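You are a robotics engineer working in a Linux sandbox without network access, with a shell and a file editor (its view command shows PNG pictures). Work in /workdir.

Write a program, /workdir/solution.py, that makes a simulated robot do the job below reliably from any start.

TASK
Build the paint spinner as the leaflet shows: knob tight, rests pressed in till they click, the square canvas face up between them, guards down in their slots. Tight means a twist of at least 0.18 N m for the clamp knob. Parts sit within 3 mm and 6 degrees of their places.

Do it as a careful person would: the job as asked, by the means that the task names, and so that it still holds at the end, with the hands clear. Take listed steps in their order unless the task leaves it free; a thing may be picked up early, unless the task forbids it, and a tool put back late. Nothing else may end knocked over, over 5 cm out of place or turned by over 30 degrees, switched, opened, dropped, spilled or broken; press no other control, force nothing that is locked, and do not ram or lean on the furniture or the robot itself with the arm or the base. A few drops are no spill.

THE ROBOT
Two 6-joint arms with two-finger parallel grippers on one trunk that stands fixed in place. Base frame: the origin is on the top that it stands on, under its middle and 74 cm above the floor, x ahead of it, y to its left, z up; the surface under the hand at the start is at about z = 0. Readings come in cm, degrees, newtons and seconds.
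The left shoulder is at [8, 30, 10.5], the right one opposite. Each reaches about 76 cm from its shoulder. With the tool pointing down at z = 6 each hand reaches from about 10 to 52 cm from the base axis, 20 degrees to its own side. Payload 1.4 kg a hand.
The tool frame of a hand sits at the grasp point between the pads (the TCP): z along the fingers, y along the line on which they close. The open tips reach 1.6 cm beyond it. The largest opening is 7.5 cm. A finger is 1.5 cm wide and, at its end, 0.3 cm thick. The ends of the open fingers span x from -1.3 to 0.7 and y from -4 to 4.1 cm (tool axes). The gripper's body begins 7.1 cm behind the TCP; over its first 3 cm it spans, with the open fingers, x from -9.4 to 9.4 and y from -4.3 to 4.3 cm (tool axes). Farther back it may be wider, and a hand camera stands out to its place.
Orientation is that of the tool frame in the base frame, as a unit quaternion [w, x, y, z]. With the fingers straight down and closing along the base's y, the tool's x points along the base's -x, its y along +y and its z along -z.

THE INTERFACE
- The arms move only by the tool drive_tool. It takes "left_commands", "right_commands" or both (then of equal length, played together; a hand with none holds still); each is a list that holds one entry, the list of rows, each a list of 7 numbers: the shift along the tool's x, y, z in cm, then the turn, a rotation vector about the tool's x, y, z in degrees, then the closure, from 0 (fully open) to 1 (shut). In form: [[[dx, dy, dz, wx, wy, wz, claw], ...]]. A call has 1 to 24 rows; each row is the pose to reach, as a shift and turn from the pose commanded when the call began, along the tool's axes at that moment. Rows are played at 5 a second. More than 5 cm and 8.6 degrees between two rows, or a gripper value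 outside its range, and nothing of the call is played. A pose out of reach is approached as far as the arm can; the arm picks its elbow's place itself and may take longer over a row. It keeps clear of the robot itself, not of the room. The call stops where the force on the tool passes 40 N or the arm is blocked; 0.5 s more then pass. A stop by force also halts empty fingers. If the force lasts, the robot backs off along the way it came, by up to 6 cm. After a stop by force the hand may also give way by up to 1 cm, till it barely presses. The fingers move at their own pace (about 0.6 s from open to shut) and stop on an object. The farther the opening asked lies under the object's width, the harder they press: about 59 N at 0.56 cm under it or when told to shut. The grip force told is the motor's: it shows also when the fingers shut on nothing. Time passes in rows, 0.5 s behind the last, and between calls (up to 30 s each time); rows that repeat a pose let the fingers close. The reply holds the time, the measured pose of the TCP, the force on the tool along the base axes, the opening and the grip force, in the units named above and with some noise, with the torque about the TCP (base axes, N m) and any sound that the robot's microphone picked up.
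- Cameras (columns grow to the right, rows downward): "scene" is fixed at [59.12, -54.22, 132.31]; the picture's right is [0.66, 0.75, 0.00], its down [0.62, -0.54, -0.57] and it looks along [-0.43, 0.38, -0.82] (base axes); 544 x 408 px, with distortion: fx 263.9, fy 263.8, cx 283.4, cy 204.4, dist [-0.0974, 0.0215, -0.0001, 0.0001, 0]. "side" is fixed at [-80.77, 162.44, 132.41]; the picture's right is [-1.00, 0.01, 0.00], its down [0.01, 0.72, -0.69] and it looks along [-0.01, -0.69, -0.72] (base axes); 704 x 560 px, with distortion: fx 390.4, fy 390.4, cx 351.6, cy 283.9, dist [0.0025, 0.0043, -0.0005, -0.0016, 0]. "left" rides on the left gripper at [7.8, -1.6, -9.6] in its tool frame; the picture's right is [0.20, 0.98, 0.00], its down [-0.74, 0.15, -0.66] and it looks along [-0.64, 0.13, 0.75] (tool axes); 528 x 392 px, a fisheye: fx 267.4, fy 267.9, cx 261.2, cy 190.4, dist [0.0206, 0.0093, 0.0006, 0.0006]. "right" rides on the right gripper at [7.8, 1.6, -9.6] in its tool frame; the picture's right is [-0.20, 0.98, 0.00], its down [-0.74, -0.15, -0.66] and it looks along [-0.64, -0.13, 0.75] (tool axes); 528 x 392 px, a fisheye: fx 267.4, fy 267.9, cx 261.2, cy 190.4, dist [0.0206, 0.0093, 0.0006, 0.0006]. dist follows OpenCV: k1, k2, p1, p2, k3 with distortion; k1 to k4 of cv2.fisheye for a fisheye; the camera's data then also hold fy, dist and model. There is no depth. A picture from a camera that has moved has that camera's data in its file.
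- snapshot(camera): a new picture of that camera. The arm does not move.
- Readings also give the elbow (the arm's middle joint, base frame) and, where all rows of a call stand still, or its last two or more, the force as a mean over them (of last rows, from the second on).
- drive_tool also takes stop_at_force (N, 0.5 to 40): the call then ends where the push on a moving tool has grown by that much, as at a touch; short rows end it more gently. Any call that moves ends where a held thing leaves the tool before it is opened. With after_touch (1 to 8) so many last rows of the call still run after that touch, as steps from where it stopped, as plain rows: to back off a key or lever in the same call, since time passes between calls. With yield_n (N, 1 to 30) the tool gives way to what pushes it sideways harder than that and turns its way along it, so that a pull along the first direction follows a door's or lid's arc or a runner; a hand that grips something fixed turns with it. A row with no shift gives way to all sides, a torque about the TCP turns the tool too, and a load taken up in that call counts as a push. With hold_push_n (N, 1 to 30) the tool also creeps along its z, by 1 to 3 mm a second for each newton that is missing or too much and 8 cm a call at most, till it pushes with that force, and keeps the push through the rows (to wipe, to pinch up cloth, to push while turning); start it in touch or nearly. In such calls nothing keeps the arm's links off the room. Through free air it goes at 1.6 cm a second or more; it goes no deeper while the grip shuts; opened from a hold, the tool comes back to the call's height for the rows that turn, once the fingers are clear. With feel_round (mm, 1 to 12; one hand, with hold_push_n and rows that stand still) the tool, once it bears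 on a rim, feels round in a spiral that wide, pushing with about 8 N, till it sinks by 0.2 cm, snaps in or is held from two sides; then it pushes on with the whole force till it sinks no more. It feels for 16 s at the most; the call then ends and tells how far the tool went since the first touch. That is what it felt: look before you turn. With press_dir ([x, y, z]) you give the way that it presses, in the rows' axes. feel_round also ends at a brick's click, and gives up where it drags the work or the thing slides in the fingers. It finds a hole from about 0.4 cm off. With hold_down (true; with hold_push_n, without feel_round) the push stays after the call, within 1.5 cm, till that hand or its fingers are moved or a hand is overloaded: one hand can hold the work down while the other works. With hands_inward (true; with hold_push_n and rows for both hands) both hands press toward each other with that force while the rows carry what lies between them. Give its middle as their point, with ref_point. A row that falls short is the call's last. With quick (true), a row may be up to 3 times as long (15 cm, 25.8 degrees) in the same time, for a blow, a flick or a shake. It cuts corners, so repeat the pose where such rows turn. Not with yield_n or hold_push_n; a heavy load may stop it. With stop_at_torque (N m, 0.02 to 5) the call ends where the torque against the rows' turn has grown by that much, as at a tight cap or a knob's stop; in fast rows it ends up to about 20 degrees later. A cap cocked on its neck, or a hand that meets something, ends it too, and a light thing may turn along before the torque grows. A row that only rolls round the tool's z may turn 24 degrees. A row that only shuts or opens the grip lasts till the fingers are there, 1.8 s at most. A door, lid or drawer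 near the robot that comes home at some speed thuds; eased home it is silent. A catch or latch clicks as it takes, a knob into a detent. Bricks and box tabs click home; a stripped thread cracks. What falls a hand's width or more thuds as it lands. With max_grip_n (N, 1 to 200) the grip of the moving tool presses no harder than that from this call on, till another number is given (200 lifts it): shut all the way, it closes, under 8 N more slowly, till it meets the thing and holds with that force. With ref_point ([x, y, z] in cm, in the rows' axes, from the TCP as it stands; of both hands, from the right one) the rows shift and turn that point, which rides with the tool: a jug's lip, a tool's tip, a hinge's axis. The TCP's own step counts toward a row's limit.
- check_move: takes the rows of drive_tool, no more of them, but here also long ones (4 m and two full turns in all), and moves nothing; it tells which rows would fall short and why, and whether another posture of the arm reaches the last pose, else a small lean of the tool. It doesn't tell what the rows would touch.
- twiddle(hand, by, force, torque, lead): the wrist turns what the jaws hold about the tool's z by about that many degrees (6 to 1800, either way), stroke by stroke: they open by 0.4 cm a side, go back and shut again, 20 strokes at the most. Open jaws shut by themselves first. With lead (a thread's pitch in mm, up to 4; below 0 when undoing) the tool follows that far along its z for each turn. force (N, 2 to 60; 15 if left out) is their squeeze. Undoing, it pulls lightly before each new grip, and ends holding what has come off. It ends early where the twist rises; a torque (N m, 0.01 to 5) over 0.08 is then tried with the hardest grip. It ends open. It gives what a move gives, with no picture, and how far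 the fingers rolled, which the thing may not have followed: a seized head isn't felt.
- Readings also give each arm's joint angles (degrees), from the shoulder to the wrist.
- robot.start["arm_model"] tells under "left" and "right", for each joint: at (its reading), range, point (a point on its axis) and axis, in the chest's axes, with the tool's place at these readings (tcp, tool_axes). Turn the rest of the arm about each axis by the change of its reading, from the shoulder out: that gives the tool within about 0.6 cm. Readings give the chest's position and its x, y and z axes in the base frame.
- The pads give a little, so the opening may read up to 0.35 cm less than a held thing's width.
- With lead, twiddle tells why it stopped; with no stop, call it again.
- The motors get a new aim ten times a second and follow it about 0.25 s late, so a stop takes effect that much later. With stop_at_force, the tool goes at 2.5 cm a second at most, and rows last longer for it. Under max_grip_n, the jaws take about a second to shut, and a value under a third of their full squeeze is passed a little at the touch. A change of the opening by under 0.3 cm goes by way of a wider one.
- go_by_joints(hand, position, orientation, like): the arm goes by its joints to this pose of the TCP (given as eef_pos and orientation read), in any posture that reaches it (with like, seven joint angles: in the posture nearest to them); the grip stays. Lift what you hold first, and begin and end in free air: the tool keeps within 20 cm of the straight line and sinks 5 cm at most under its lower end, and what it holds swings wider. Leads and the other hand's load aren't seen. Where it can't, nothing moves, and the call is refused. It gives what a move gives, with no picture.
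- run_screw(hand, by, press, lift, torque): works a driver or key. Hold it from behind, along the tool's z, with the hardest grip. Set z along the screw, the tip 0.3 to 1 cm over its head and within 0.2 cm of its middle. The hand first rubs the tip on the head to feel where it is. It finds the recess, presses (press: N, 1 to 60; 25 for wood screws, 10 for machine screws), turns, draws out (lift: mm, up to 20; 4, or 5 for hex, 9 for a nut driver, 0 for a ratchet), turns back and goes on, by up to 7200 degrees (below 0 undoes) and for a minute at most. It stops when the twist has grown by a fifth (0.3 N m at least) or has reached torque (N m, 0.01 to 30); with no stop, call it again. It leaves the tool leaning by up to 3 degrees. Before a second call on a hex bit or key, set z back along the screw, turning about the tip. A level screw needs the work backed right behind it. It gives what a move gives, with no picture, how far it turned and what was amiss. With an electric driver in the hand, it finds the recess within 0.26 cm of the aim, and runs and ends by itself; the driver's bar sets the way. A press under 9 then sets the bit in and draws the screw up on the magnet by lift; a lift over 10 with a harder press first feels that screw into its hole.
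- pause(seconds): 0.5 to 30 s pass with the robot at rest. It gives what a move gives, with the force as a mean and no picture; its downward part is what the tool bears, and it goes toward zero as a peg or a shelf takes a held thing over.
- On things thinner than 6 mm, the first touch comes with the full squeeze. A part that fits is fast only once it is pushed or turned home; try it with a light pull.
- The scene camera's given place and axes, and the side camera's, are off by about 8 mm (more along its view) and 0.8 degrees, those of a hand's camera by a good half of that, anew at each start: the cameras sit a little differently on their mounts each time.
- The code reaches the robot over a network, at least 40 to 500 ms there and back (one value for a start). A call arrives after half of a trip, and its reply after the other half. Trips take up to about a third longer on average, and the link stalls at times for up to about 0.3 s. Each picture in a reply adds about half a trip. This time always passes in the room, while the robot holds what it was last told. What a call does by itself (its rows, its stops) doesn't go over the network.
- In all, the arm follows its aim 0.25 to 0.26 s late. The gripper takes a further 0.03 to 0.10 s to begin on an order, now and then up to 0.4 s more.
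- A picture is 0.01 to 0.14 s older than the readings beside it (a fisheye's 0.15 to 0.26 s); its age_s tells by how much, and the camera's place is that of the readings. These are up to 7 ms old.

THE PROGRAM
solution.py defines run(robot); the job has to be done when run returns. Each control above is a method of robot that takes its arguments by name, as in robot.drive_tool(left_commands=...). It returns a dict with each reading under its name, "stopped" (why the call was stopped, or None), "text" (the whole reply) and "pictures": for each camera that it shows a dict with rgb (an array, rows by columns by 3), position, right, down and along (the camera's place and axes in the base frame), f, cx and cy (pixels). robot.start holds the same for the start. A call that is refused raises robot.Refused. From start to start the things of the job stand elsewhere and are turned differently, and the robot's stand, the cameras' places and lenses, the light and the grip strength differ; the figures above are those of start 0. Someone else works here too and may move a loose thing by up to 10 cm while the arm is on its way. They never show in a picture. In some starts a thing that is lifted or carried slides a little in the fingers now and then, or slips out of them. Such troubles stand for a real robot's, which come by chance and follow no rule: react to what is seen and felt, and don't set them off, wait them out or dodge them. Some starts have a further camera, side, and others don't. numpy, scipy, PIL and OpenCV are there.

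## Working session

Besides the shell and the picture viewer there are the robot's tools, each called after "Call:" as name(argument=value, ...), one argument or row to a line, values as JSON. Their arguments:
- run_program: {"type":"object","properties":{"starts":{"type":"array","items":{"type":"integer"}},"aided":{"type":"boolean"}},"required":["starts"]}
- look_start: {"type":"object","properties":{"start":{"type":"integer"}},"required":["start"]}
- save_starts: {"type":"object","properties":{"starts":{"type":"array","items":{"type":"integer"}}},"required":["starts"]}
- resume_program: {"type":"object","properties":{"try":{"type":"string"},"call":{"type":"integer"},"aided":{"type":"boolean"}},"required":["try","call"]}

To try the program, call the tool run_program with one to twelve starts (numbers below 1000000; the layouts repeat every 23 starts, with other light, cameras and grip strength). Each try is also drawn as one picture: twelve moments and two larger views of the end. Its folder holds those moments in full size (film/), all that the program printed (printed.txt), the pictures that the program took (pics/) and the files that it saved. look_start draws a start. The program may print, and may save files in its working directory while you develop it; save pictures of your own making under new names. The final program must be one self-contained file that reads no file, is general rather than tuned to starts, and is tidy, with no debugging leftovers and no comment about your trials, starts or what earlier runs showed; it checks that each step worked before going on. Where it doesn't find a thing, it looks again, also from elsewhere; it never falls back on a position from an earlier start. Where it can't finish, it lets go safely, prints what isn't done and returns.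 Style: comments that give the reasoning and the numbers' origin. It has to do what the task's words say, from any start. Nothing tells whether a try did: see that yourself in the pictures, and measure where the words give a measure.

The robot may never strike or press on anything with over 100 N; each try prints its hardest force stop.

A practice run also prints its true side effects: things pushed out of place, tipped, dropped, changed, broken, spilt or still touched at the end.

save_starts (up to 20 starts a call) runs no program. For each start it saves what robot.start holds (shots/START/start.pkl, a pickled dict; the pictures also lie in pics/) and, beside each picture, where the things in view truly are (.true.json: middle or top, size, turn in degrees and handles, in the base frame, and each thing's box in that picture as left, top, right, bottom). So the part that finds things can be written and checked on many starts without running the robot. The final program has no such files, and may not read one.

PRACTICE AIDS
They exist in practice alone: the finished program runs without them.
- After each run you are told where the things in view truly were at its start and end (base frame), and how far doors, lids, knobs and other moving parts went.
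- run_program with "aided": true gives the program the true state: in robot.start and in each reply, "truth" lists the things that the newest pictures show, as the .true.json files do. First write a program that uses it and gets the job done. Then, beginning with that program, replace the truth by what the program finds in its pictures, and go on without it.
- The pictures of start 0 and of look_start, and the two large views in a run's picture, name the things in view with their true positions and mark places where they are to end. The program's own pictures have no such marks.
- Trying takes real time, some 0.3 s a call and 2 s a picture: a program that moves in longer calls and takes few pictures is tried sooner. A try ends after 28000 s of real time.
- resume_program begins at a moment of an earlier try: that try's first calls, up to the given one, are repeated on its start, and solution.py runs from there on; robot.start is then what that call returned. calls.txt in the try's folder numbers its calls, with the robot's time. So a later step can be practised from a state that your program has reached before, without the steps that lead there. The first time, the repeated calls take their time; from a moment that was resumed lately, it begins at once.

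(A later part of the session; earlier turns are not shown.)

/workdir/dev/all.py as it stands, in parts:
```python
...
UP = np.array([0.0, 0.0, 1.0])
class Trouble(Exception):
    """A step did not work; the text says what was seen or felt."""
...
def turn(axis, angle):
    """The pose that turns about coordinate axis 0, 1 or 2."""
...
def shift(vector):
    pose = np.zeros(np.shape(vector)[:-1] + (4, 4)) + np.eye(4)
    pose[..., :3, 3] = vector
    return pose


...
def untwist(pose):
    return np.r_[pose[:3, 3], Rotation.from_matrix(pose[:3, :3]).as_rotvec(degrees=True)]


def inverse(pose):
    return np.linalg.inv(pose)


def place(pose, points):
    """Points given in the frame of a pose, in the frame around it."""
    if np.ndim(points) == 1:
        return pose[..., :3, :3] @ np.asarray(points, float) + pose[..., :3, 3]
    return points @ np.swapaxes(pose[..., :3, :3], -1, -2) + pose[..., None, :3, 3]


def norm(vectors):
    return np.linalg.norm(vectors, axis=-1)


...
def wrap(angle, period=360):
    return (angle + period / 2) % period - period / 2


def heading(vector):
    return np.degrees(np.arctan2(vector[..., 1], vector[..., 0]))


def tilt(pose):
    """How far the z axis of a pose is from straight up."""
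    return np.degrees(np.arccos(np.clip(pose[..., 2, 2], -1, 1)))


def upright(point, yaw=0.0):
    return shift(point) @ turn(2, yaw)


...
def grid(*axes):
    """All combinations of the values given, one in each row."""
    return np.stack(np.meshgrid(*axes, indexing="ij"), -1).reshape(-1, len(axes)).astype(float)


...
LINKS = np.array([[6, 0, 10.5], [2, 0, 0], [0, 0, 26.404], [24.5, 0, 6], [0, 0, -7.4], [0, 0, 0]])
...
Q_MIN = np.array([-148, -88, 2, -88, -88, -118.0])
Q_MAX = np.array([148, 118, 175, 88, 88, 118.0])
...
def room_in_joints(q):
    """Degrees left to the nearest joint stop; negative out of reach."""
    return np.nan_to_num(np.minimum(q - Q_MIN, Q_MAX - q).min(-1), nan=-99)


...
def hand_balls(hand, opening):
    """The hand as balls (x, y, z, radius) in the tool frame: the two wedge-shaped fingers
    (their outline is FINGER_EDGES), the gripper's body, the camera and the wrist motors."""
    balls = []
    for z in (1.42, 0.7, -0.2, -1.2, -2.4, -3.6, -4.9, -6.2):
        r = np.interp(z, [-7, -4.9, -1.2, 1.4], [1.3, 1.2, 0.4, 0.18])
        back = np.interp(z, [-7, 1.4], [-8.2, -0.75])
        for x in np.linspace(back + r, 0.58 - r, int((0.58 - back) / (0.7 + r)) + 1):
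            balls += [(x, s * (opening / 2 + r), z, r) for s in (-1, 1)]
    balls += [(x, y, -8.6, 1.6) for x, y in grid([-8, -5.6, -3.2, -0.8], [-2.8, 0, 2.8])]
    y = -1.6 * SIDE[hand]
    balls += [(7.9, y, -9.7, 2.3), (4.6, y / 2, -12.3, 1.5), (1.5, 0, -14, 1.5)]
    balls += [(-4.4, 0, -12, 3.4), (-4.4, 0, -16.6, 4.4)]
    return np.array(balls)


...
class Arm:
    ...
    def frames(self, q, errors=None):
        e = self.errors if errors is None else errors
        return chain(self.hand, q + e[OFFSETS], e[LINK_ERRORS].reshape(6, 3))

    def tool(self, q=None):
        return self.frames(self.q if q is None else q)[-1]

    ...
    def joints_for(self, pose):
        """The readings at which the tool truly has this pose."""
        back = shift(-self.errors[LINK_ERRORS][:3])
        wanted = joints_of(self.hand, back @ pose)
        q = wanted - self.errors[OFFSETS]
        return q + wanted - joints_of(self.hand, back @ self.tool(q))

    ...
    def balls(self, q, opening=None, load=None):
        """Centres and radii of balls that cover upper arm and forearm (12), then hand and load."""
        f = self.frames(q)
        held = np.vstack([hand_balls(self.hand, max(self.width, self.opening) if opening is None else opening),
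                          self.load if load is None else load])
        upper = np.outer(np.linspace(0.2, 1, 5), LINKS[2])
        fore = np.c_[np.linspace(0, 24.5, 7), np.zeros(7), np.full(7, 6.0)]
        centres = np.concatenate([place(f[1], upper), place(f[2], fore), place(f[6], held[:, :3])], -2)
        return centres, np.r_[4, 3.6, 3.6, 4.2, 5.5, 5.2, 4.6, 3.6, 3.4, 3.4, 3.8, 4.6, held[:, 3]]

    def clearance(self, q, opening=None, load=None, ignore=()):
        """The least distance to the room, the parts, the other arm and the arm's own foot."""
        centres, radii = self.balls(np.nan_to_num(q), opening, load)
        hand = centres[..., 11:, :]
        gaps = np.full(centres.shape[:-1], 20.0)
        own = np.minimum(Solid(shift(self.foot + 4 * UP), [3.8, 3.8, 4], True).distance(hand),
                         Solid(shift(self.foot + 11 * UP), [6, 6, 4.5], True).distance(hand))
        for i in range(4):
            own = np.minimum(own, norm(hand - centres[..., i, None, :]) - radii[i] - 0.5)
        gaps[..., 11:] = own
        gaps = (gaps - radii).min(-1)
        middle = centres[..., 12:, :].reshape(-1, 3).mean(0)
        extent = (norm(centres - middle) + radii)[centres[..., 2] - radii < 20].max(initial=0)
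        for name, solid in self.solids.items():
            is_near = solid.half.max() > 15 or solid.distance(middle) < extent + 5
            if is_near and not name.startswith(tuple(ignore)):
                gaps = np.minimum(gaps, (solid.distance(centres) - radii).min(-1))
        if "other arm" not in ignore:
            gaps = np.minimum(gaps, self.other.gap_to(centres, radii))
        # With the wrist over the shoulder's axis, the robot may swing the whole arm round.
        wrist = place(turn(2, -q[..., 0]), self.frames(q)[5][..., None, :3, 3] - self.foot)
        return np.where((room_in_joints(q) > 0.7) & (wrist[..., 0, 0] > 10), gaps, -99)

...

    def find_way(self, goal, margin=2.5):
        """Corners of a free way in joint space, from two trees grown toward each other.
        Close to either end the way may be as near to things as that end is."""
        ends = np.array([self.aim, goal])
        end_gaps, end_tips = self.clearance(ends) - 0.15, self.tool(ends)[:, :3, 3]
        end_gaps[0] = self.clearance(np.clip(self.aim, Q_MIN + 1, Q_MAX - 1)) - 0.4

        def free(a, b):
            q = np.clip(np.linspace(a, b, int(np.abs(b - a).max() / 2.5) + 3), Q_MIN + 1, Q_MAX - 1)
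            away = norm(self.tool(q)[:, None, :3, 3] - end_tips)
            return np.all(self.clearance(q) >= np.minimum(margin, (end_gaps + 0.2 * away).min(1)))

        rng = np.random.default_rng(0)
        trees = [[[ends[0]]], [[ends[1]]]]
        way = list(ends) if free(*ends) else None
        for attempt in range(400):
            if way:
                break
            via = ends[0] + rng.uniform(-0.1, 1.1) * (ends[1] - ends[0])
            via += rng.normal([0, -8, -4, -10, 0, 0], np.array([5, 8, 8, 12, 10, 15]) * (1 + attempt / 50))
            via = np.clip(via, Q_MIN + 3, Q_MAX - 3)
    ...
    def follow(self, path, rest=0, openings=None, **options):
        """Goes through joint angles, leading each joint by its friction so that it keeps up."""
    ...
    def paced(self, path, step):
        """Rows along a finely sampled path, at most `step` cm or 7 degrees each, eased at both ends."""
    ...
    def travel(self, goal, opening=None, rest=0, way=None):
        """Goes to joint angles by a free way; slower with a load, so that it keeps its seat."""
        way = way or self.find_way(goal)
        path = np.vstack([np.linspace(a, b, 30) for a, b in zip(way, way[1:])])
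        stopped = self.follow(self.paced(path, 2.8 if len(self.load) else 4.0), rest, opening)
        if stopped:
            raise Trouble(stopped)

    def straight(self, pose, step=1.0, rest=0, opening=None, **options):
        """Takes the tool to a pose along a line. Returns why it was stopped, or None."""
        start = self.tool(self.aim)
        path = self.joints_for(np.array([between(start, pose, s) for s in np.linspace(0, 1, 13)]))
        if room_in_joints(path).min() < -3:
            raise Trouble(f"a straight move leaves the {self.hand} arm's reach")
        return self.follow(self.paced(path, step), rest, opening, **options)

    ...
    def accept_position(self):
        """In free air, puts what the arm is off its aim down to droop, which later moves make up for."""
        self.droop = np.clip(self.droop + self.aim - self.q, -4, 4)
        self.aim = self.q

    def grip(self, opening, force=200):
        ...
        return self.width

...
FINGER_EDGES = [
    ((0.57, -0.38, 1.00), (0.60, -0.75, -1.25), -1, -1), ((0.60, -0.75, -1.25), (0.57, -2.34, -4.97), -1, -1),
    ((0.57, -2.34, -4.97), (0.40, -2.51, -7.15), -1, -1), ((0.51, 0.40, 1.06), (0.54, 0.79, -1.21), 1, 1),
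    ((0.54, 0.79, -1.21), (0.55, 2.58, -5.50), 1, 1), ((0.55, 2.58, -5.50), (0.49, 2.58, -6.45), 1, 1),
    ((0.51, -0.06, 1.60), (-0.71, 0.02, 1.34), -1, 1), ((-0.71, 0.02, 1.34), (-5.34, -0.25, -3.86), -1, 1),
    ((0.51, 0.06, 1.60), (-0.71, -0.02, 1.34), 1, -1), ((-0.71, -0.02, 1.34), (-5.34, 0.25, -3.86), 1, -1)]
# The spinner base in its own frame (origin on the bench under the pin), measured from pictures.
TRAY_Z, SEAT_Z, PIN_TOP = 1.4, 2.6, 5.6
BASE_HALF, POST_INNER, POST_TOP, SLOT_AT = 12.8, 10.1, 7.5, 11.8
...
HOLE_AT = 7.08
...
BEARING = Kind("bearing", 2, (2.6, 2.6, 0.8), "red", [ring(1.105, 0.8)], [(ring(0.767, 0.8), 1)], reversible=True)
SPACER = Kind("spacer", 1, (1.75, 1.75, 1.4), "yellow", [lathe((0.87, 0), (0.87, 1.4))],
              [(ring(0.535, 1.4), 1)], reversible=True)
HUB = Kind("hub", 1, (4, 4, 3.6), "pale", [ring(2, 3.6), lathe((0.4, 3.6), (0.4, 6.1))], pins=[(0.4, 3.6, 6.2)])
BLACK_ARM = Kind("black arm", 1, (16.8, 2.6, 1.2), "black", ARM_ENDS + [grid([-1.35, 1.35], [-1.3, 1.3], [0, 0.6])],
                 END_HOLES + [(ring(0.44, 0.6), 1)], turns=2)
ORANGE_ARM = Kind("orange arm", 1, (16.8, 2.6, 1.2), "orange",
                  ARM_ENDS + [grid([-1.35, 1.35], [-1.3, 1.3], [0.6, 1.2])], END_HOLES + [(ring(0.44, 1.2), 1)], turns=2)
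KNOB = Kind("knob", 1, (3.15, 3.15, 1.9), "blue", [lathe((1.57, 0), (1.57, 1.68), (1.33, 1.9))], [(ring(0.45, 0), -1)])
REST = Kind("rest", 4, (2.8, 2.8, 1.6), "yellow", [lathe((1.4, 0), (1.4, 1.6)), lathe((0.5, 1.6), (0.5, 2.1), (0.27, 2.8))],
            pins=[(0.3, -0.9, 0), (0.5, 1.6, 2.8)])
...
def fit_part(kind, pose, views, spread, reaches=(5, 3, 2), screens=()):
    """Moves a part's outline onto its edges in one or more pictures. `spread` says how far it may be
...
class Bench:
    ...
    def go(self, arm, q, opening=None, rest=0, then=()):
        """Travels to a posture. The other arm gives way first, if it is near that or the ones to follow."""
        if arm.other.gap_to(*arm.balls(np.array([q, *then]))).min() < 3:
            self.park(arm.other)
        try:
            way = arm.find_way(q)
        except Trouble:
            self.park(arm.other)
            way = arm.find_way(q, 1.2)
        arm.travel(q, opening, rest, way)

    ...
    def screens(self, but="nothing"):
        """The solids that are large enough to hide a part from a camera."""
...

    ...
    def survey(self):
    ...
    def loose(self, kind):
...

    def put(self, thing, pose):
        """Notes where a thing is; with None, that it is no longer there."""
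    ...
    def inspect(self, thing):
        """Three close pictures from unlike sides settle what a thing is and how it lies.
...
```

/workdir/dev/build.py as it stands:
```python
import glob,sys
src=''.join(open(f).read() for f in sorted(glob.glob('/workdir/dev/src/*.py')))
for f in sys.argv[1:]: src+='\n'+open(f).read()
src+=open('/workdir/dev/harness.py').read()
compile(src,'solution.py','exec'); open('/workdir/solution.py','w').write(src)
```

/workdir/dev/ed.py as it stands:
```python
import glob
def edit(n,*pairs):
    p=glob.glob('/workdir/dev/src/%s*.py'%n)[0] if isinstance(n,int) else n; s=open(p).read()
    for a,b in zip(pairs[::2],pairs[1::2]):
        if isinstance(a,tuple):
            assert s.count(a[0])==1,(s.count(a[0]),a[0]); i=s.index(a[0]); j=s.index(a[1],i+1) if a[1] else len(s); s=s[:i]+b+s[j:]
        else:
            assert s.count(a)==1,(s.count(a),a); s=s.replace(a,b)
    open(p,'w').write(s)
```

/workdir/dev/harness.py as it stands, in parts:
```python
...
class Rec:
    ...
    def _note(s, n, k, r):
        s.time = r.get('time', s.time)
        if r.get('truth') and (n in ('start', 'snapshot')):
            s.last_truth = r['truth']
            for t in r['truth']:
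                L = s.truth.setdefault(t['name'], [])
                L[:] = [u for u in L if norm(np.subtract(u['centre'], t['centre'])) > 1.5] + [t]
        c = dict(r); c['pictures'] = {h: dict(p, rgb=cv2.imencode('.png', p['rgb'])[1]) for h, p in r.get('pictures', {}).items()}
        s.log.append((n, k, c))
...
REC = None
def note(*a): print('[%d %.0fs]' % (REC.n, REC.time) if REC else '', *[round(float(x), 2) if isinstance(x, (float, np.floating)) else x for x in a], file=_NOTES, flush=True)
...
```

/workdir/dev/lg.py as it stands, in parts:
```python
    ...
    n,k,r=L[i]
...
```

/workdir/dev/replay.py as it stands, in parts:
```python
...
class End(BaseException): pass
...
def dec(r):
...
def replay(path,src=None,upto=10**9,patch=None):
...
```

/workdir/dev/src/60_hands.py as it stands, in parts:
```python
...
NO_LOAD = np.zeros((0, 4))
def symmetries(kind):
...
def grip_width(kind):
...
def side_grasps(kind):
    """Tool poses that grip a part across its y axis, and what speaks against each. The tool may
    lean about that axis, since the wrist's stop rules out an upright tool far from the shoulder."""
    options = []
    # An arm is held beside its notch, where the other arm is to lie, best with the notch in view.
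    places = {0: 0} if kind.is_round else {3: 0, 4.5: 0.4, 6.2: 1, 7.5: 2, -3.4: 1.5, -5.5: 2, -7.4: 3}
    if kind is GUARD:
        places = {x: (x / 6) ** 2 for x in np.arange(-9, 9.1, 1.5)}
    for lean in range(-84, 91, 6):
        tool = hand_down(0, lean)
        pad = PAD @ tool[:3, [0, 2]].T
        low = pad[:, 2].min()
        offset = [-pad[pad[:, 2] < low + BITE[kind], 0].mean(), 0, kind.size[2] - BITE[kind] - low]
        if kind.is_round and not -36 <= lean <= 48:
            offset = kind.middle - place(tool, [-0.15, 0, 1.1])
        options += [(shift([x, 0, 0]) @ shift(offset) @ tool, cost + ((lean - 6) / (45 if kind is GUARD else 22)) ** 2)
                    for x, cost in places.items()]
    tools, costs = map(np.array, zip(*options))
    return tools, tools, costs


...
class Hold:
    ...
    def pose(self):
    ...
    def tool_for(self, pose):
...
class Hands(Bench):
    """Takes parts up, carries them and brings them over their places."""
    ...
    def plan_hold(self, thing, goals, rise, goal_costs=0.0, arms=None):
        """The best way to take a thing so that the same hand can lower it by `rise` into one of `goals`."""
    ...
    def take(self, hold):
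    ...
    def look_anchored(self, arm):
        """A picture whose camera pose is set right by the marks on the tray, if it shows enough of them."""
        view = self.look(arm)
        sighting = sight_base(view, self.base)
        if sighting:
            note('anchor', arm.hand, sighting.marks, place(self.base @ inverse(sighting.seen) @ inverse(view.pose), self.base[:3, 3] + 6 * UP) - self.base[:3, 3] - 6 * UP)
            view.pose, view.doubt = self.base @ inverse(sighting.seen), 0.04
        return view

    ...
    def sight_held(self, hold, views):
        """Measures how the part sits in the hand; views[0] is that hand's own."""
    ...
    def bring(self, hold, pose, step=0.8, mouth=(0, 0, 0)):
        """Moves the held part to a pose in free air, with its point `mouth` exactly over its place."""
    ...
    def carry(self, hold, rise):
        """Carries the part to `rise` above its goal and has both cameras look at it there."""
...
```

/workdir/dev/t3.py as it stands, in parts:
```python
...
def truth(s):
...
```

```bash
cd /workdir
cat > /tmp/e.py <<'E'
import sys; sys.path.insert(0,'/workdir/dev')
from ed import edit
edit(10,'''    """The hand as balls (x, y, z, radius) in the tool frame: the two wedge-shaped fingers
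    (their outline is FINGER_EDGES), the gripper's body, the camera and the wrist motors."""
    balls = []
''','''    """The hand as balls (x, y, z, radius) in the tool frame: the two wedge-shaped fingers (their outline
    is FINGER_EDGES) at one or several openings, the gripper's body, the camera and the wrist."""
    balls = []
''','''            balls += [(x, s * (opening / 2 + r), z, r) for s in (-1, 1)]''','''            balls += [(x, s * (width / 2 + r), z, r) for s, width in grid([-1, 1], np.unique(opening))]''')
edit(20,('        """Centres and radii of balls that cover upper arm','    def clearance'),'''        """Centres and radii of balls that cover upper arm and forearm (12), the fifth joint's motor,
        which stands out 10 cm in front of the wrist (2), then hand and load."""
        f = self.frames(q)
        held = np.vstack([hand_balls(self.hand, max(self.width, self.opening) if opening is None else opening),
                          self.load if load is None else load])
        upper = np.outer(np.linspace(0.2, 1, 5), LINKS[2])
        fore = np.c_[np.linspace(0, 24.5, 7), np.zeros(7), np.full(7, 6.0)]
        motor = np.array([[4, 0, -3.5], [7.3, 0, -7.4]])
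        centres = np.concatenate([place(f[1], upper), place(f[2], fore), place(f[3], motor), place(f[6], held[:, :3])], -2)
        return centres, np.r_[4, 3.6, 3.6, 4.2, 5.5, 5.2, 4.6, 3.6, 3.4, 3.4, 3.8, 4.6, 4, 4.4, held[:, 3]]

''',
('    def find_way(self','        rng = np.random'),'''    def find_way(self, goal, opening=None, margin=2.5):
        """Corners of a free way in joint space, from two trees grown toward each other.
        Close to either end the way may be as near to things as that end is."""
        ends = np.array([self.aim, goal])
        end_tips = self.tool(ends)[:, :3, 3]
        end_gaps = np.array([self.clearance(np.clip(self.aim, Q_MIN + 1, Q_MAX - 1)) - 0.4,
                             self.clearance(goal, opening) - 0.15])

        def free(a, b):
            q = np.clip(np.linspace(a, b, int(np.abs(b - a).max() / 2.5) + 3), Q_MIN + 1, Q_MAX - 1)
            away = norm(self.tool(q)[:, None, :3, 3] - end_tips)
            gaps = self.clearance(q)
            if opening is not None:
                gaps = np.where(away[:, 0] < away[:, 1], gaps, self.clearance(q, opening))
            return np.all(gaps >= np.minimum(margin, (end_gaps + 0.2 * away).min(1)))

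''',
('        """Goes to joint angles by a free way','    def straight'),'''        """Goes to joint angles by a free way; slower with a load, so that it keeps its seat.
        The fingers go to their new opening where they have most room."""
        way = way or self.find_way(goal, opening)
        rows = self.paced(np.vstack([np.linspace(a, b, 30) for a, b in zip(way, way[1:])]), 2.8 if len(self.load) else 4.0)
        if opening is not None:
            room = self.clearance(rows, tuple(np.linspace(self.width, opening, 5).round(1))).clip(max=2)
            room = ndimage.minimum_filter1d(room, 4, origin=-2)
            opening = np.where(np.arange(len(rows) + rest) < room.argmax(), self.opening, opening)
        stopped = self.follow(rows, rest, opening)
        if stopped:
            raise Trouble(stopped)

''')
edit(30,'TRAY_Z, SEAT_Z, PIN_TOP = 1.4, 2.6, 5.6','TRAY_Z, SEAT_Z, PIN_TOP = 1.4, 2.5, 5.6')
edit(50,'way = arm.find_way(q)\n','way = arm.find_way(q, opening)\n','arm.find_way(q, 1.2)','arm.find_way(q, opening, 1.2)')
edit('/workdir/dev/harness.py',"if r.get('truth') and (n in ('start', 'snapshot')):","if r.get('truth'):")
E
python3 /tmp/e.py; cat > dev/x/e6.py <<'E'
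TN={'bearing':'ball bearing','spacer':'brass spacer','hub':'spinner hub','black arm':'black spinner arm','orange arm':'orange spinner arm','knob':'clamp knob','rest':'canvas rest','canvas':'square canvas','guard':'splash guard'}
def tell(b,*kinds):
    tb=REC.truth['spinner base'][-1]; B=inverse(upright([*tb['centre'][:2],0],tb['yaw']+90)); out=''
    for kind in kinds:
      for t in REC.last_truth:
        p=place(B,np.array(t['centre']))
        if t['name']==TN[kind.name] and norm(p[:2])<13: out+=' | %s %s %s y%d t%d'%(kind.name[:3],p[:2].round(1),t['foot_top_z'],t['yaw']-tb['yaw']-90,t['tilt'])
    return out
def rel(b,P): return untwist(inverse(b.base)@P)[:3],'t%.1f y%.1f'%(tilt(P),heading((inverse(b.base)@P)[:3,0]))
def sense(arm): return 'F',arm.force.round(0),'M',arm.reply[arm.hand+'_wrist_torque'][2],'w',arm.width
def run(robot):
    b=Hands(robot); b.survey(); top=SEAT_Z; cross=None
    for kind,z,rise in ((BEARING,2.5,3.1),(SPACER,3.3,2.3),(BEARING,4.7,.9),(HUB,2.5,3.1),(BLACK_ARM,None,2.6),(ORANGE_ARM,None,2.0),(KNOB,None,1.4),(REST,None,.9)):
        z=z or top+1.2*(kind in (KNOB,REST))
        th=max(b.loose(kind),key=lambda t:t.score)
        if not th.is_sure: b.inspect(th)
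        goals=b.base@shift(z*UP)@symmetries(HUB); gc=0
        if kind is BLACK_ARM: gc=(wrap(heading(goals[:,:3,0])-heading(b.base[:3,3]-b.right.foot)-45,90)/15)**2
        if kind is ORANGE_ARM: goals=upright(goals[0,:3,3],cross+90)@symmetries(kind)
        if kind is REST:
            t=[t for t in REC.last_truth if t['name']==TN['black arm']][0]; tb=REC.truth['spinner base'][-1]
            holes=b.base@turn(2,t['yaw']-tb['yaw']-90+np.arange(4)*90)@shift([HOLE_AT,0,z]); goals=holes[norm(holes[:,:3,3]-b.right.foot).argmin()]@symmetries(kind)
        h=b.plan_hold(th,goals,rise+1,gc); arm=h.arm; note('==',th.name,arm.hand,h.cost,h.taking[:3,2],h.opening)
        b.take(h); b.carry(h,rise+.8+.6*(kind is ORANGE_ARM))
        for i in range(2):
            V=[b.look_anchored(arm),b.look_anchored(arm.other)]; b.sight_held(h,V); note('seen',*rel(b,h.pose),tell(b,kind))
            b.bring(h,shift((rise+.35)*UP)@h.goal)
        for d in ([rise-.6,0,-.5,-1.3]+[-2.2,-3]*(kind is REST) if kind is not KNOB else [rise-.4,rise-.9]):
            st=arm.straight(h.tool_for(shift(d*UP)@h.goal),.35,3); note('down to',z+d,*rel(b,h.pose),*sense(arm),tell(b,kind))
            if st or (d>0 and h.pose[2,3]>z+d+.4): break
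        if kind is KNOB:
            axis=shift(b.base[:3,3]); T=arm.tool(); press=.4
            for stroke in range(9):
                A=np.arange(-200,201,5.); Q=arm.joints_for(axis@turn(2,A)@inverse(axis)@T); ok=(room_in_joints(Q)>3)&(arm.clearance(Q,4.4,NO_LOAD,['hub','orange','black'])>.5)
                lab=ndimage.label(ok)[0]; A=A[lab==lab[40]]; a0=min(A.max(),A.min()+150) if stroke else 0; a1=max(A.min(),a0-150); note('stroke',a0,a1)
                if stroke:
                    arm.straight(T,.5); arm.grip(4.4); arm.load=NO_LOAD
                    arm.follow(arm.paced(arm.joints_for(axis@turn(2,np.linspace(0,a0,30))@inverse(axis)@T),2),2); arm.grip(0,40)
                    note(' regrip',arm.tool()[2,3],arm.width,tell(b,KNOB,BLACK_ARM))
                st=arm.follow(arm.paced(arm.joints_for(shift(-press*UP)@axis@turn(2,np.linspace(a0,a1,30))@inverse(axis)@T),2),2,stop_at_torque=.3)
                note(' turned',arm.tool()[2,3],*sense(arm),tell(b,KNOB,BLACK_ARM,HUB),REC.truth['spinner base'][-1]['yaw'])
                got=wrap(heading(arm.tool()[:3,0])-heading(T[:3,0]))
                T=shift((arm.tool()[2,3]+.1-T[2,3])*UP)@axis@turn(2,got)@inverse(axis)@T
                if st: break
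        else: arm.straight(shift(.1*UP)@h.tool_for(shift((h.pose[2,3]-z)*UP)@h.goal),.5,2); note('eased',*rel(b,h.pose),*sense(arm))
        P=h.pose; arm.grip(grip_width(kind)+1.4); arm.load=NO_LOAD; arm.straight(shift((rise+2)*UP)@arm.tool(arm.aim),.8,3); arm.accept_position()
        V=[b.look_anchored(arm),b.look_anchored(arm.other)]; P,s=fit_part(kind,P,V,[.3,.3,.5,2,2,5],(8,5,3,2),b.screens(kind.name)+[arm]); note('set',s,*rel(b,P),tell(b,kind))
        th.is_built_in=True; b.put(th,P)
        if kind is HUB: top=P[2,3]+3.6
        if kind is BLACK_ARM: cross=heading(P[:3,0])
E
python3 dev/build.py dev/x/e6.py; cat dev/fake.py | head -40
```

```text
# kinematic stand-in that only checks that the code runs
import pickle,numpy as np,time
G={};exec(compile(open('solution.py').read(),'solution.py','exec'),G)
class F:
    is_replay=True; Refused=ValueError
    def __init__(s):
        s.start=pickle.load(open('shots/3/start.pkl','rb')); s.r=dict(s.start); s.r['pictures']={};s.r['text']='time'; s.T={}
        for h in G['SIDE']:
            a=G['Arm'](s,h,{}); s.T[h]=G['chain'](h,a.q)[-1]
    def drive_tool(s,**k):
        for h in G['SIDE']:
            if h+'_commands' in k:
                r=np.array(k[h+'_commands'][0][-1]); s.T[h]=s.T[h]@G['twist'](r[:6]); q=G['joints_of'](h,s.T[h]); g=-G['SIDE'][h]
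                s.r.update({h+'_joint angles':[g*q[0],q[1],0,q[2],q[3],90+g*q[4],g*q[5]],h+'_eef_pos':s.T[h][:3,3],h+'_grip_width':7.5*(1-r[6])}); print(h,len(k[h+'_commands'][0]),q,round(time.process_time(),1))
        return dict(s.r)
    def snapshot(s,camera): return {'pictures':{camera:s.start['pictures'][camera]}}
G['run'](F())
```

Call:
run_program(
  starts=[5,0,10,7],
  aided=true,
)

```text
start 5: the program ran to its end; ended at 223 s after 83 calls; force stops 0; side effects: none; picture: runs/010_start5/film.png
truly, at the start (base frame, cm): spinner base middle [38.4, 0.1, 3.8], turned -90.0 degrees; ball bearing middle [39.2, -38.2, 0.4], turned 53.0 degrees; ball bearing middle [31.5, -19.5, 1.6], turned 34.0 degrees; brass spacer middle [18.8, 9.6, 0.7], turned 170.0 degrees; spinner hub middle [14.9, -14.1, 3.1], turned -91.0 degrees; black spinner arm middle [14.0, 24.8, 0.6], turned -86.0 degrees; orange spinner arm middle [14.1, -3.5, 0.6], turned 32.0 degrees; square canvas middle [44.4, -21.5, 4.2], turned -85.0 degrees; splash guard middle [44.0, 32.8, 7.5], turned -1.0 degrees; splash guard middle [44.0, 28.8, 7.5], turned -1.0 degrees; splash guard middle [43.9, 24.8, 7.5], turned -1.0 degrees; splash guard middle [43.8, 20.8, 7.5], turned -1.0 degrees; clamp knob middle [37.5, -31.6, 2.2], turned -76.0 degrees; canvas rest middle [23.1, -24.0, 2.2], turned 90.0 degrees; canvas rest middle [28.9, -24.0, 2.2], turned 90.0 degrees; canvas rest middle [23.1, -29.8, 2.2], turned 90.0 degrees
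truly, at the end (base frame, cm): spinner base middle [38.4, 0.1, 3.8], turned -90.0 degrees; ball bearing middle [39.2, -38.2, 0.4], turned 53.0 degrees; ball bearing middle [31.6, -19.5, 1.6], turned 30.0 degrees; brass spacer middle [18.8, 9.6, 0.7], turned 170.0 degrees; spinner hub middle [14.9, -14.1, 3.1], turned -91.0 degrees; black spinner arm middle [14.0, 24.8, 0.6], turned -86.0 degrees; orange spinner arm middle [14.1, -3.5, 0.6], turned 32.0 degrees; square canvas middle [44.4, -21.5, 4.2], turned -85.0 degrees; splash guard middle [44.0, 32.8, 7.5], turned -1.0 degrees; splash guard middle [44.0, 28.8, 7.5], turned -1.0 degrees; splash guard middle [43.9, 24.8, 7.5], turned -1.0 degrees; splash guard middle [43.8, 20.8, 7.5], turned -1.0 degrees; clamp knob middle [37.5, -31.6, 2.2], turned -76.0 degrees; canvas rest middle [23.1, -24.0, 2.2], turned 90.0 degrees; canvas rest middle [28.9, -24.0, 2.2], turned 90.0 degrees; canvas rest middle [23.1, -29.8, 2.2], turned 90.0 degrees
Traceback (most recent call last):
  File "solution.py", line 1653, in run
    try: _run(REC)
         ~~~~^^^^^
  File "solution.py", line 1586, in run
    b.take(h); b.carry(h,rise+.8+.6*(kind is ORANGE_ARM))
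    ~~~~~~^^^
  File "solution.py", line 1502, in take
    raise Trouble(f"the {kind.name} is caught")
<run_path>.Trouble: the bearing is caught

start 0: the program ran to its end; ended at 137 s after 53 calls; force stops 0; side effects: none; picture: runs/010_start0/film.png
truly, at the start (base frame, cm): spinner base middle [38.9, -19.0, 3.8], turned -84.0 degrees; ball bearing middle [13.5, -26.5, 0.4], turned 88.0 degrees; brass spacer middle [45.6, -53.3, 0.7], turned -131.0 degrees; spinner hub middle [20.3, -24.6, 3.1], turned 92.0 degrees; black spinner arm middle [18.3, 7.7, 0.6], turned -43.0 degrees; orange spinner arm middle [13.3, -46.8, 0.6], turned -100.0 degrees; square canvas middle [41.7, -43.0, 4.2], turned -90.0 degrees; splash guard middle [43.0, 12.8, 7.5], turned -26.0 degrees; splash guard middle [41.3, 9.2, 7.5], turned -26.0 degrees; splash guard middle [39.5, 5.6, 7.5], turned -26.0 degrees; splash guard middle [37.8, 2.0, 7.5], turned -26.0 degrees; clamp knob middle [31.3, -51.9, 2.2], turned -152.0 degrees; canvas rest middle [21.1, -45.7, 2.2], turned 86.0 degrees; canvas rest middle [26.9, -46.2, 2.2], turned 86.0 degrees; canvas rest middle [20.6, -51.5, 2.2], turned 86.0 degrees; canvas rest middle [26.4, -51.9, 2.2], turned 86.0 degrees
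truly, at the end (base frame, cm): spinner base middle [38.9, -19.0, 3.8], turned -84.0 degrees; ball bearing middle [13.5, -26.5, 0.4], turned 88.0 degrees; brass spacer middle [45.6, -53.3, 0.7], turned -131.0 degrees; spinner hub middle [20.3, -24.6, 3.1], turned 92.0 degrees; black spinner arm middle [18.3, 7.7, 0.6], turned -43.0 degrees; orange spinner arm middle [13.3, -46.8, 0.6], turned -100.0 degrees; square canvas middle [41.7, -43.0, 4.2], turned -90.0 degrees; splash guard middle [43.0, 12.8, 7.5], turned -26.0 degrees; splash guard middle [41.3, 9.2, 7.5], turned -26.0 degrees; splash guard middle [39.5, 5.6, 7.5], turned -26.0 degrees; splash guard middle [37.8, 2.0, 7.5], turned -26.0 degrees; clamp knob middle [31.3, -51.9, 2.2], turned -152.0 degrees; canvas rest middle [21.1, -45.7, 2.2], turned 86.0 degrees; canvas rest middle [26.9, -46.2, 2.2], turned 86.0 degrees; canvas rest middle [20.6, -51.5, 2.2], turned 86.0 degrees; canvas rest middle [26.4, -51.9, 2.2], turned 86.0 degrees
 "solution.py", line 1653, in run
    try: _run(REC)
         ~~~~^^^^^
  File "solution.py", line 1574, in run
    b=Hands(robot); b.survey(); top=SEAT_Z; cross=None
                    ~~~~~~~~^^
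  File "solution.py", line 1201, in survey
    self.calibrate_arm(arm)
    ~~~~~~~~~~~~~~~~~~^^^^^
  File "solution.py", line 1119, in calibrate_arm
    arm.travel(taken[-1], 0.5, 3)
    ~~~~~~~~~~^^^^^^^^^^^^^^^^^^^
  File "solution.py", line 428, in travel
    way = way or self.find_way(goal, opening)
                 ~~~~~~~~~~~~~^^^^^^^^^^^^^^^
  File "solution.py", line 377, in find_way
    raise Trouble(f"no free way for the {self.hand} arm")
<run_path>.Trouble: no free way for the left arm

start 10: the program ran to its end; ended at 370 s after 162 calls; force stops 0; side effects: none; picture: runs/010_start10/film.png
truly, at the start (base frame, cm): spinner base middle [39.5, 1.0, 3.8], turned -90.0 degrees; ball bearing middle [20.1, -10.8, 0.4], turned -48.0 degrees; ball bearing middle [52.6, -31.6, 0.4], turned -8.0 degrees; brass spacer middle [21.0, 11.8, 0.7], turned -9.0 degrees; spinner hub middle [13.6, -16.4, 3.1], turned -81.0 degrees; black spinner arm middle [15.1, 12.2, 0.6], turned -82.0 degrees; orange spinner arm middle [21.9, 2.4, 0.6], turned -86.0 degrees; square canvas middle [47.1, -21.3, 4.2], turned -89.0 degrees; splash guard middle [42.0, 34.1, 7.5], turned 3.0 degrees; splash guard middle [42.2, 30.1, 7.5], turned 3.0 degrees; splash guard middle [42.4, 26.1, 7.5], turned 3.0 degrees; splash guard middle [42.6, 22.1, 7.5], turned 3.0 degrees; clamp knob middle [36.1, -30.5, 2.2], turned 102.0 degrees; canvas rest middle [23.0, -27.3, 2.2], turned 102.0 degrees; canvas rest middle [28.6, -26.1, 2.2], turned 102.0 degrees; canvas rest middle [24.1, -33.0, 2.2], turned 102.0 degrees
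truly, at the end (base frame, cm): spinner base middle [39.5, 1.0, 3.8], turned -90.0 degrees; ball bearing middle [39.5, 1.0, 2.9], turned -76.0 degrees; ball bearing middle [57.1, -28.1, 0.4], turned -8.0 degrees; brass spacer middle [39.5, 1.0, 4.0], turned -58.0 degrees; spinner hub middle [13.6, -16.4, 3.1], turned -81.0 degrees; black spinner arm middle [15.1, 12.2, 0.6], turned -82.0 degrees; orange spinner arm middle [21.9, 2.4, 0.6], turned -86.0 degrees; square canvas middle [47.1, -21.3, 4.2], turned -89.0 degrees; splash guard middle [42.0, 34.1, 7.5], turned 3.0 degrees; splash guard middle [42.2, 30.1, 7.5], turned 3.0 degrees; splash guard middle [42.4, 26.1, 7.5], turned 3.0 degrees; splash guard middle [42.6, 22.1, 7.5], turned 3.0 degrees; clamp knob middle [36.1, -30.5, 2.2], turned 102.0 degrees; canvas rest middle [23.0, -27.3, 2.2], turned 102.0 degrees; canvas rest middle [28.6, -26.1, 2.2], turned 102.0 degrees; canvas rest middle [24.1, -33.0, 2.2], turned 102.0 degrees
Traceback (most recent call last):
  File "solution.py", line 1653, in run
    try: _run(REC)
         ~~~~^^^^^
  File "solution.py", line 1586, in run
    b.take(h); b.carry(h,rise+.8+.6*(kind is ORANGE_ARM))
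    ~~~~~~^^^
  File "solution.py", line 1481, in take
    self.sight_loose(hold, 0.5)
    ~~~~~~~~~~~~~~~~^^^^^^^^^^^
  File "solution.py", line 1473, in sight_loose
    raise Lost(f"the {kind.name} is no longer where it was")
<run_path>.Lost: the bearing is no longer where it was

start 7: the program ran to its end; ended at 111 s after 50 calls; force stops 0; side effects: none; picture: runs/010_start7/film.png
truly, at the start (base frame, cm): spinner base middle [39.6, -20.1, 3.8], turned -87.0 degrees; ball bearing middle [20.0, -15.6, 0.4], turned 5.0 degrees; brass spacer middle [28.2, -41.2, 1.9], turned -172.0 degrees; spinner hub middle [12.5, -42.0, 3.1], turned 99.0 degrees; black spinner arm middle [22.2, 7.3, 0.6], turned 62.0 degrees; orange spinner arm middle [10.9, -12.7, 0.6], turned -118.0 degrees; square canvas middle [45.4, -48.7, 4.2], turned -103.0 degrees; splash guard middle [44.3, 14.6, 7.5], turned 1.0 degrees; splash guard middle [44.4, 10.6, 7.5], turned 1.0 degrees; splash guard middle [44.5, 6.6, 7.5], turned 1.0 degrees; splash guard middle [44.5, 2.6, 7.5], turned 1.0 degrees; clamp knob middle [33.6, -53.8, 2.2], turned 79.0 degrees; canvas rest middle [22.7, -45.8, 2.2], turned 79.0 degrees; canvas rest middle [21.6, -51.5, 2.2], turned 79.0 degrees; canvas rest middle [27.3, -52.6, 2.2], turned 79.0 degrees; short divider middle [41.5, 28.8, 0.5], turned -90.0 degrees
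truly, at the end (base frame, cm): spinner base middle [39.6, -20.1, 3.8], turned -87.0 degrees; ball bearing middle [20.0, -15.6, 0.4], turned 5.0 degrees; ball bearing middle [22.0, -8.0, 0.4], turned -118.0 degrees; brass spacer middle [28.2, -41.2, 1.9], turned -172.0 degrees; spinner hub middle [12.5, -42.0, 3.1], turned 99.0 degrees; black spinner arm middle [22.2, 7.3, 0.6], turned 62.0 degrees; orange spinner arm middle [10.9, -12.7, 0.6], turned -118.0 degrees; square canvas middle [45.4, -48.7, 4.2], turned -103.0 degrees; splash guard middle [44.3, 14.6, 7.5], turned 1.0 degrees; splash guard middle [44.4, 10.6, 7.5], turned 1.0 degrees; splash guard middle [44.5, 6.6, 7.5], turned 1.0 degrees; splash guard middle [44.5, 2.6, 7.5], turned 1.0 degrees; clamp knob middle [33.6, -53.8, 2.2], turned 79.0 degrees; canvas rest middle [22.7, -45.8, 2.2], turned 79.0 degrees; canvas rest middle [28.4, -46.9, 2.2], turned 79.0 degrees; canvas rest middle [21.6, -51.5, 2.2], turned 79.0 degrees
 "solution.py", line 1653, in run
    try: _run(REC)
         ~~~~^^^^^
  File "solution.py", line 1574, in run
    b=Hands(robot); b.survey(); top=SEAT_Z; cross=None
                    ~~~~~~~~^^
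  File "solution.py", line 1201, in survey
    self.calibrate_arm(arm)
    ~~~~~~~~~~~~~~~~~~^^^^^
  File "solution.py", line 1119, in calibrate_arm
    arm.travel(taken[-1], 0.5, 3)
    ~~~~~~~~~~^^^^^^^^^^^^^^^^^^^
  File "solution.py", line 428, in travel
    way = way or self.find_way(goal, opening)
                 ~~~~~~~~~~~~~^^^^^^^^^^^^^^^
  File "solution.py", line 377, in find_way
    raise Trouble(f"no free way for the {self.hand} arm")
<run_path>.Trouble: no free way for the left arm
```

```bash
cd /workdir && sed -n '/==/,/Traceback/p' runs/010_start5/notes.txt | cut -c1-220; python3 dev/lg.py runs/010_start5 78 83; sed -n '/==/,/Traceback/p' runs/010_start10/notes.txt | grep -v anchor | cut -c1-200; cat > /tmp/a.py <<'E'
import sys; sys.path.insert(0,'/workdir/dev')
from replay import *
np.set_printoptions(precision=1,suppress=True,linewidth=170)
def patch(G):
    fw=G['Arm'].find_way
    def f(s,goal,*a):
        try: return fw(s,goal,*a)
        except G['Trouble']:
            q=np.linspace(s.aim,goal,12); print(s.aim,goal,s.other.q); print(s.clearance(q)); print(s.clearance(q,ignore=['other arm']));  print(s.clearance(q,ignore=['camera']));print(s.clearance(q,ignore=['leaf'])); raise End()
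    G['Arm'].find_way=f
for s in (0,7): G,b=replay('/workdir/runs/010_start%d'%s,patch=patch)
E
python3 /tmp/a.py
```

```text
[77 184s] == bearing 127 right 0.0 [ 0.1   0.   -0.99] 4.8
[79 215s] sight bearing 0.75 [ 0.23  0.18 -0.01]
[81 218s] sight bearing 0.8 [ 0.05  0.02 -0.01]
[82 220s] gripped 2.42 [ 0.13 -0.   -0.01  0.    0.04 -0.  ]
[83 223s] stopped: stopped in row 7 (right hand): the held thing left the tool; the commanded pose is now the measured one
[83 223s] Traceback (most recent call last):
78 drive_tool {'right_commands': 12} t 214.7 p [31.09, -19.29, 5.97] q [23.7, 3.9, 0.0, 114.7, 53.1, 92.1, 4.4] F [-0.04, -0.22, 1.07] M [0.04, 0.04, 0.07] w 4.79 0.2 
79 snapshot 
80 drive_tool {'right_commands': 10} t 217.8 p [31.57, -19.08, 2.94] q [23.7, 7.1, 0.0, 118.4, 46.2, 92.2, 4.4] F [-0.21, -0.1, 2.07] M [0.05, 0.07, 0.02] w 4.79 0.1 
81 snapshot 
82 drive_tool {'right_commands': 2, 'max_grip_n': 40} t 220.3 p [31.59, -18.98, 2.96] q [23.9, 7.1, 0.0, 118.4, 46.2, 92.2, 4.6] F [-0.92, -0.71, 1.94] M [0.08, 0.04, 0.04] w 2.42 34.0 
83 drive_tool {'right_commands': 7} t 223.0 p [31.66, -19.09, 5.95] q [23.7, 5.1, 0.0, 113.5, 53.1, 92.4, 4.6] F [0.5, 0.6, 0.0] M [-0.03, 0.04, 0.0] w 0.01 0.1 stopped in row 7 (right hand): the held thing left the tool; the commanded pose is now the measured one
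[81 199s] == bearing 126 right 0.09 [ 0.21  0.   -0.98] 4.8
[84 231s] sight bearing 0.93 [ 0.03  0.3  -0.  ]
[87 235s] sight bearing 0.89 [ 0.01  0.11 -0.  ]
[88 238s] gripped 2.48 [ 0.15 -0.   -0.01  0.    0.    0.  ]
[97 259s] held bearing 0.61 [ 0.08  0.    0.15 -0.21 -0.18 -0.  ]
[97 259s] seen [ 0.04 -0.11  6.12] t0.7 y44.5  | bea [ 0.  -0.2] [6.1, 6.9] y-77 t1
[101 263s] held bearing 0.64 [ 0.01  0.01 -0.    0.32  0.29 -0.  ]
[101 263s] seen [0.   0.15 6.03] t0.5 y45.3  | bea [-0.1  0.1] [6.0, 6.8] y-76 t0
[107 273s] down to 5.0 [0.   0.17 5.  ] t0.2 y45.4 F [-1. -2.  0.] M -0.01 w 2.48  | bea [0. 0.] [5.0, 5.8] y-77 t1
[108 276s] down to 2.5 [0.07 0.21 2.69] t0.4 y45.6 F [0. 0. 1.] M -0.01 w 2.48  | bea [0. 0.] [2.7, 3.5] y-76 t1
[109 278s] down to 2.0 [0.08 0.15 2.41] t0.5 y45.7 F [ 2.  2. 10.] M -0.01 w 2.48  | bea [0. 0.] [2.5, 3.3] y-76 t0
[110 281s] down to 1.2 [0.04 0.18 2.18] t1.0 y45.7 F [ 0.  0. 19.] M 0.03 w 2.48  | bea [0. 0.] [2.5, 3.3] y-76 t0
[111 283s] eased [0.09 0.15 2.59] t0.4 y45.7 F [-4. -3. -1.] M -0.02 w 2.48
[115 287s] set 0.78 [0.14 0.06 2.49] t1.6 y45.7  | bea [0. 0.] [2.5, 3.3] y-76 t0
[123 304s] inspect spacer 132 0.87 [21.75 11.98  0.72] 0.01
[123 304s] == spacer 132 right 0.09 [ 0.21  0.   -0.98] 3.95
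[125 309s] sight spacer 0.74 [0.04 0.44 0.01]
[127 312s] sight spacer 0.58 [-0.03  0.15  0.03]
[131 317s] sight spacer 0.61 [-0.03  0.    0.02]
[132 320s] gripped 1.67 [ 0.13  0.   -0.12 -0.    0.4  -0.  ]
[142 338s] held spacer 0.7 [-0.65  0.01  0.43 -0.41 -0.1  -0.  ]
[142 338s] seen [-0.37 -0.51  6.54] t1.3 y44.5  | spa [-0.4 -0.6] [6.5, 7.9] y-55 t1
[147 344s] held spacer 0.72 [-0.01 -0.    0.01 -0.11 -0.21  0.  ]
[147 344s] seen [-0.05 -0.01  6.07] t0.4 y45.3  | spa [-0.1 -0.1] [6.0, 7.4] y-54 t1
[151 351s] down to 5.0 [-0.01  0.09  4.98] t0.2 y44.9 F [4. 4. 1.] M -0.01 w 1.67  | spa [0. 0.] [4.8, 6.3] y-54 t1
[152 354s] down to 3.3 [-0.03  0.08  3.47] t0.2 y44.9 F [3. 3. 1.] M 0.02 w 1.67  | spa [0. 0.] [3.4, 4.8] y-54 t1
[153 355s] down to 2.8 [-0.04  0.09  3.33] t0.3 y44.9 F [1. 1. 5.] M -0.01 w 1.67  | spa [0. 0.] [3.3, 4.7] y-55 t1
[154 358s] down to 2.0 [-0.02  0.09  3.13] t1.0 y44.9 F [ 1.  1. 15.] M -0.01 w 1.66  | spa [0. 0.] [3.3, 4.7] y-56 t1
[155 360s] eased [-0.01  0.11  3.64] t0.6 y44.9 F [-4. -4. -1.] M 0.0 w 1.66
[159 364s] set 0.52 [0.09 0.08 3.34] t3.0 y44.0  | spa [0. 0.] [3.3, 4.7] y-58 t0
[159 364s] == bearing 127 right 0.17 [ 0.21  0.   -0.98] 4.8
[162 370s] sight bearing 0.0 [ 0.09 -0.49  0.  ]
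[162 370s] Traceback (most recent call last):
[ -75.19   37.25   42.44   68.75  -19.82 -100.11] [ -33.01  -12.62  117.61   35.09   26.82 -111.08] [-43.2  -24.9   89.81  79.82   0.1    1.  ]
[2.24 2.02 1.87 1.79 1.77 1.8  1.89 2.02 2.2  2.42 2.67 2.95]
[2.24 2.02 1.87 1.79 1.77 1.8  1.89 2.02 2.2  2.42 2.67 2.95]
[2.24 2.02 1.87 1.79 1.77 1.8  1.89 2.02 2.2  2.42 2.67 2.95]
[2.24 2.02 1.87 1.79 1.77 1.8  1.89 2.02 2.2  2.42 2.67 2.95]

[ -75.19   37.25   42.44   68.75  -19.82 -100.11] [-61.32 -22.09  98.75  70.39 -32.12 111.29] [-45.14 -25.19  89.92  79.81  -0.07   0.29]
[1.82 1.82 1.87 1.94 2.04 2.16 2.3  2.45 2.62 2.79 2.98 3.17]
[1.82 1.82 1.87 1.94 2.04 2.16 2.3  2.45 2.62 2.79 2.98 3.17]
[1.82 1.82 1.87 1.94 2.04 2.16 2.3  2.45 2.62 2.79 2.98 3.17]
[1.82 1.82 1.87 1.94 2.04 2.16 2.3  2.45 2.62 2.79 2.98 3.17]
```

```bash
cd /workdir && grep anchor runs/010_start10/notes.txt; cat > /tmp/a.py <<'E'
import pickle,numpy as np
L=pickle.load(open('/workdir/runs/010_start10/log.pkl','rb')); last=None
for i,(n,k,r) in enumerate(L):
    c=[t['centre'] for t in r.get('truth',[]) if t['name']=='ball bearing' and t['centre'][0]>50]
    if c and c!=last: print(i,r['time'],c,r.get('right_eef_pos'),'last seen',lasti if last else None); last=c
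    if c: lasti=i
E
python3 /tmp/a.py; cat > /tmp/b.py <<'E'
import sys; sys.path.insert(0,'/workdir/dev')
from replay import *
import io
out={}
for run in ('010_start10','009_start5'):
    S=[]
    def patch(G):
        sb=G['sight_base']; G['_NOTES']=io.StringIO()
        def f(*a):
            s=sb(*a)
            if s: S.append(s)
            return s
        G['sight_base']=f
    n=len(pickle.load(open('/workdir/runs/%s/log.pkl'%run,'rb')))
    G,b=replay('/workdir/runs/'+run,patch=patch,upto=n-2)
    out[run]=dict(S=[(s.view.arm.hand,s.view.q,s.seen,s.information) for s in S],base=b.base,fingers={a.hand:b.fingers[a] for a in b.arms},errors={a.hand:a.errors for a in b.arms})
pickle.dump(out,open('/tmp/S.pkl','wb'))
E
python3 /tmp/b.py
```

```text
[96 259s] anchor right 11 [ 0.   -0.2  -0.34]
[100 263s] anchor right 14 [-0.07 -0.05 -0.29]
[114 287s] anchor right 15 [ 0.03 -0.15 -0.24]
[141 338s] anchor right 15 [ 0.   -0.13 -0.29]
[146 344s] anchor right 13 [-0.02 -0.1  -0.27]
[158 364s] anchor right 13 [ 0.01 -0.15 -0.25]
[159 364s] anchor left 4 [ 0.16 -0.06  0.  ]
0 0.0 [[52.6, -31.6, 0.4]] [39.91, -29.66, 13.25] last seen None
160 369.1 [[57.1, -28.1, 0.4]] [51.8, -30.9, 4.57] last seen 159
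end of log
end of log
```

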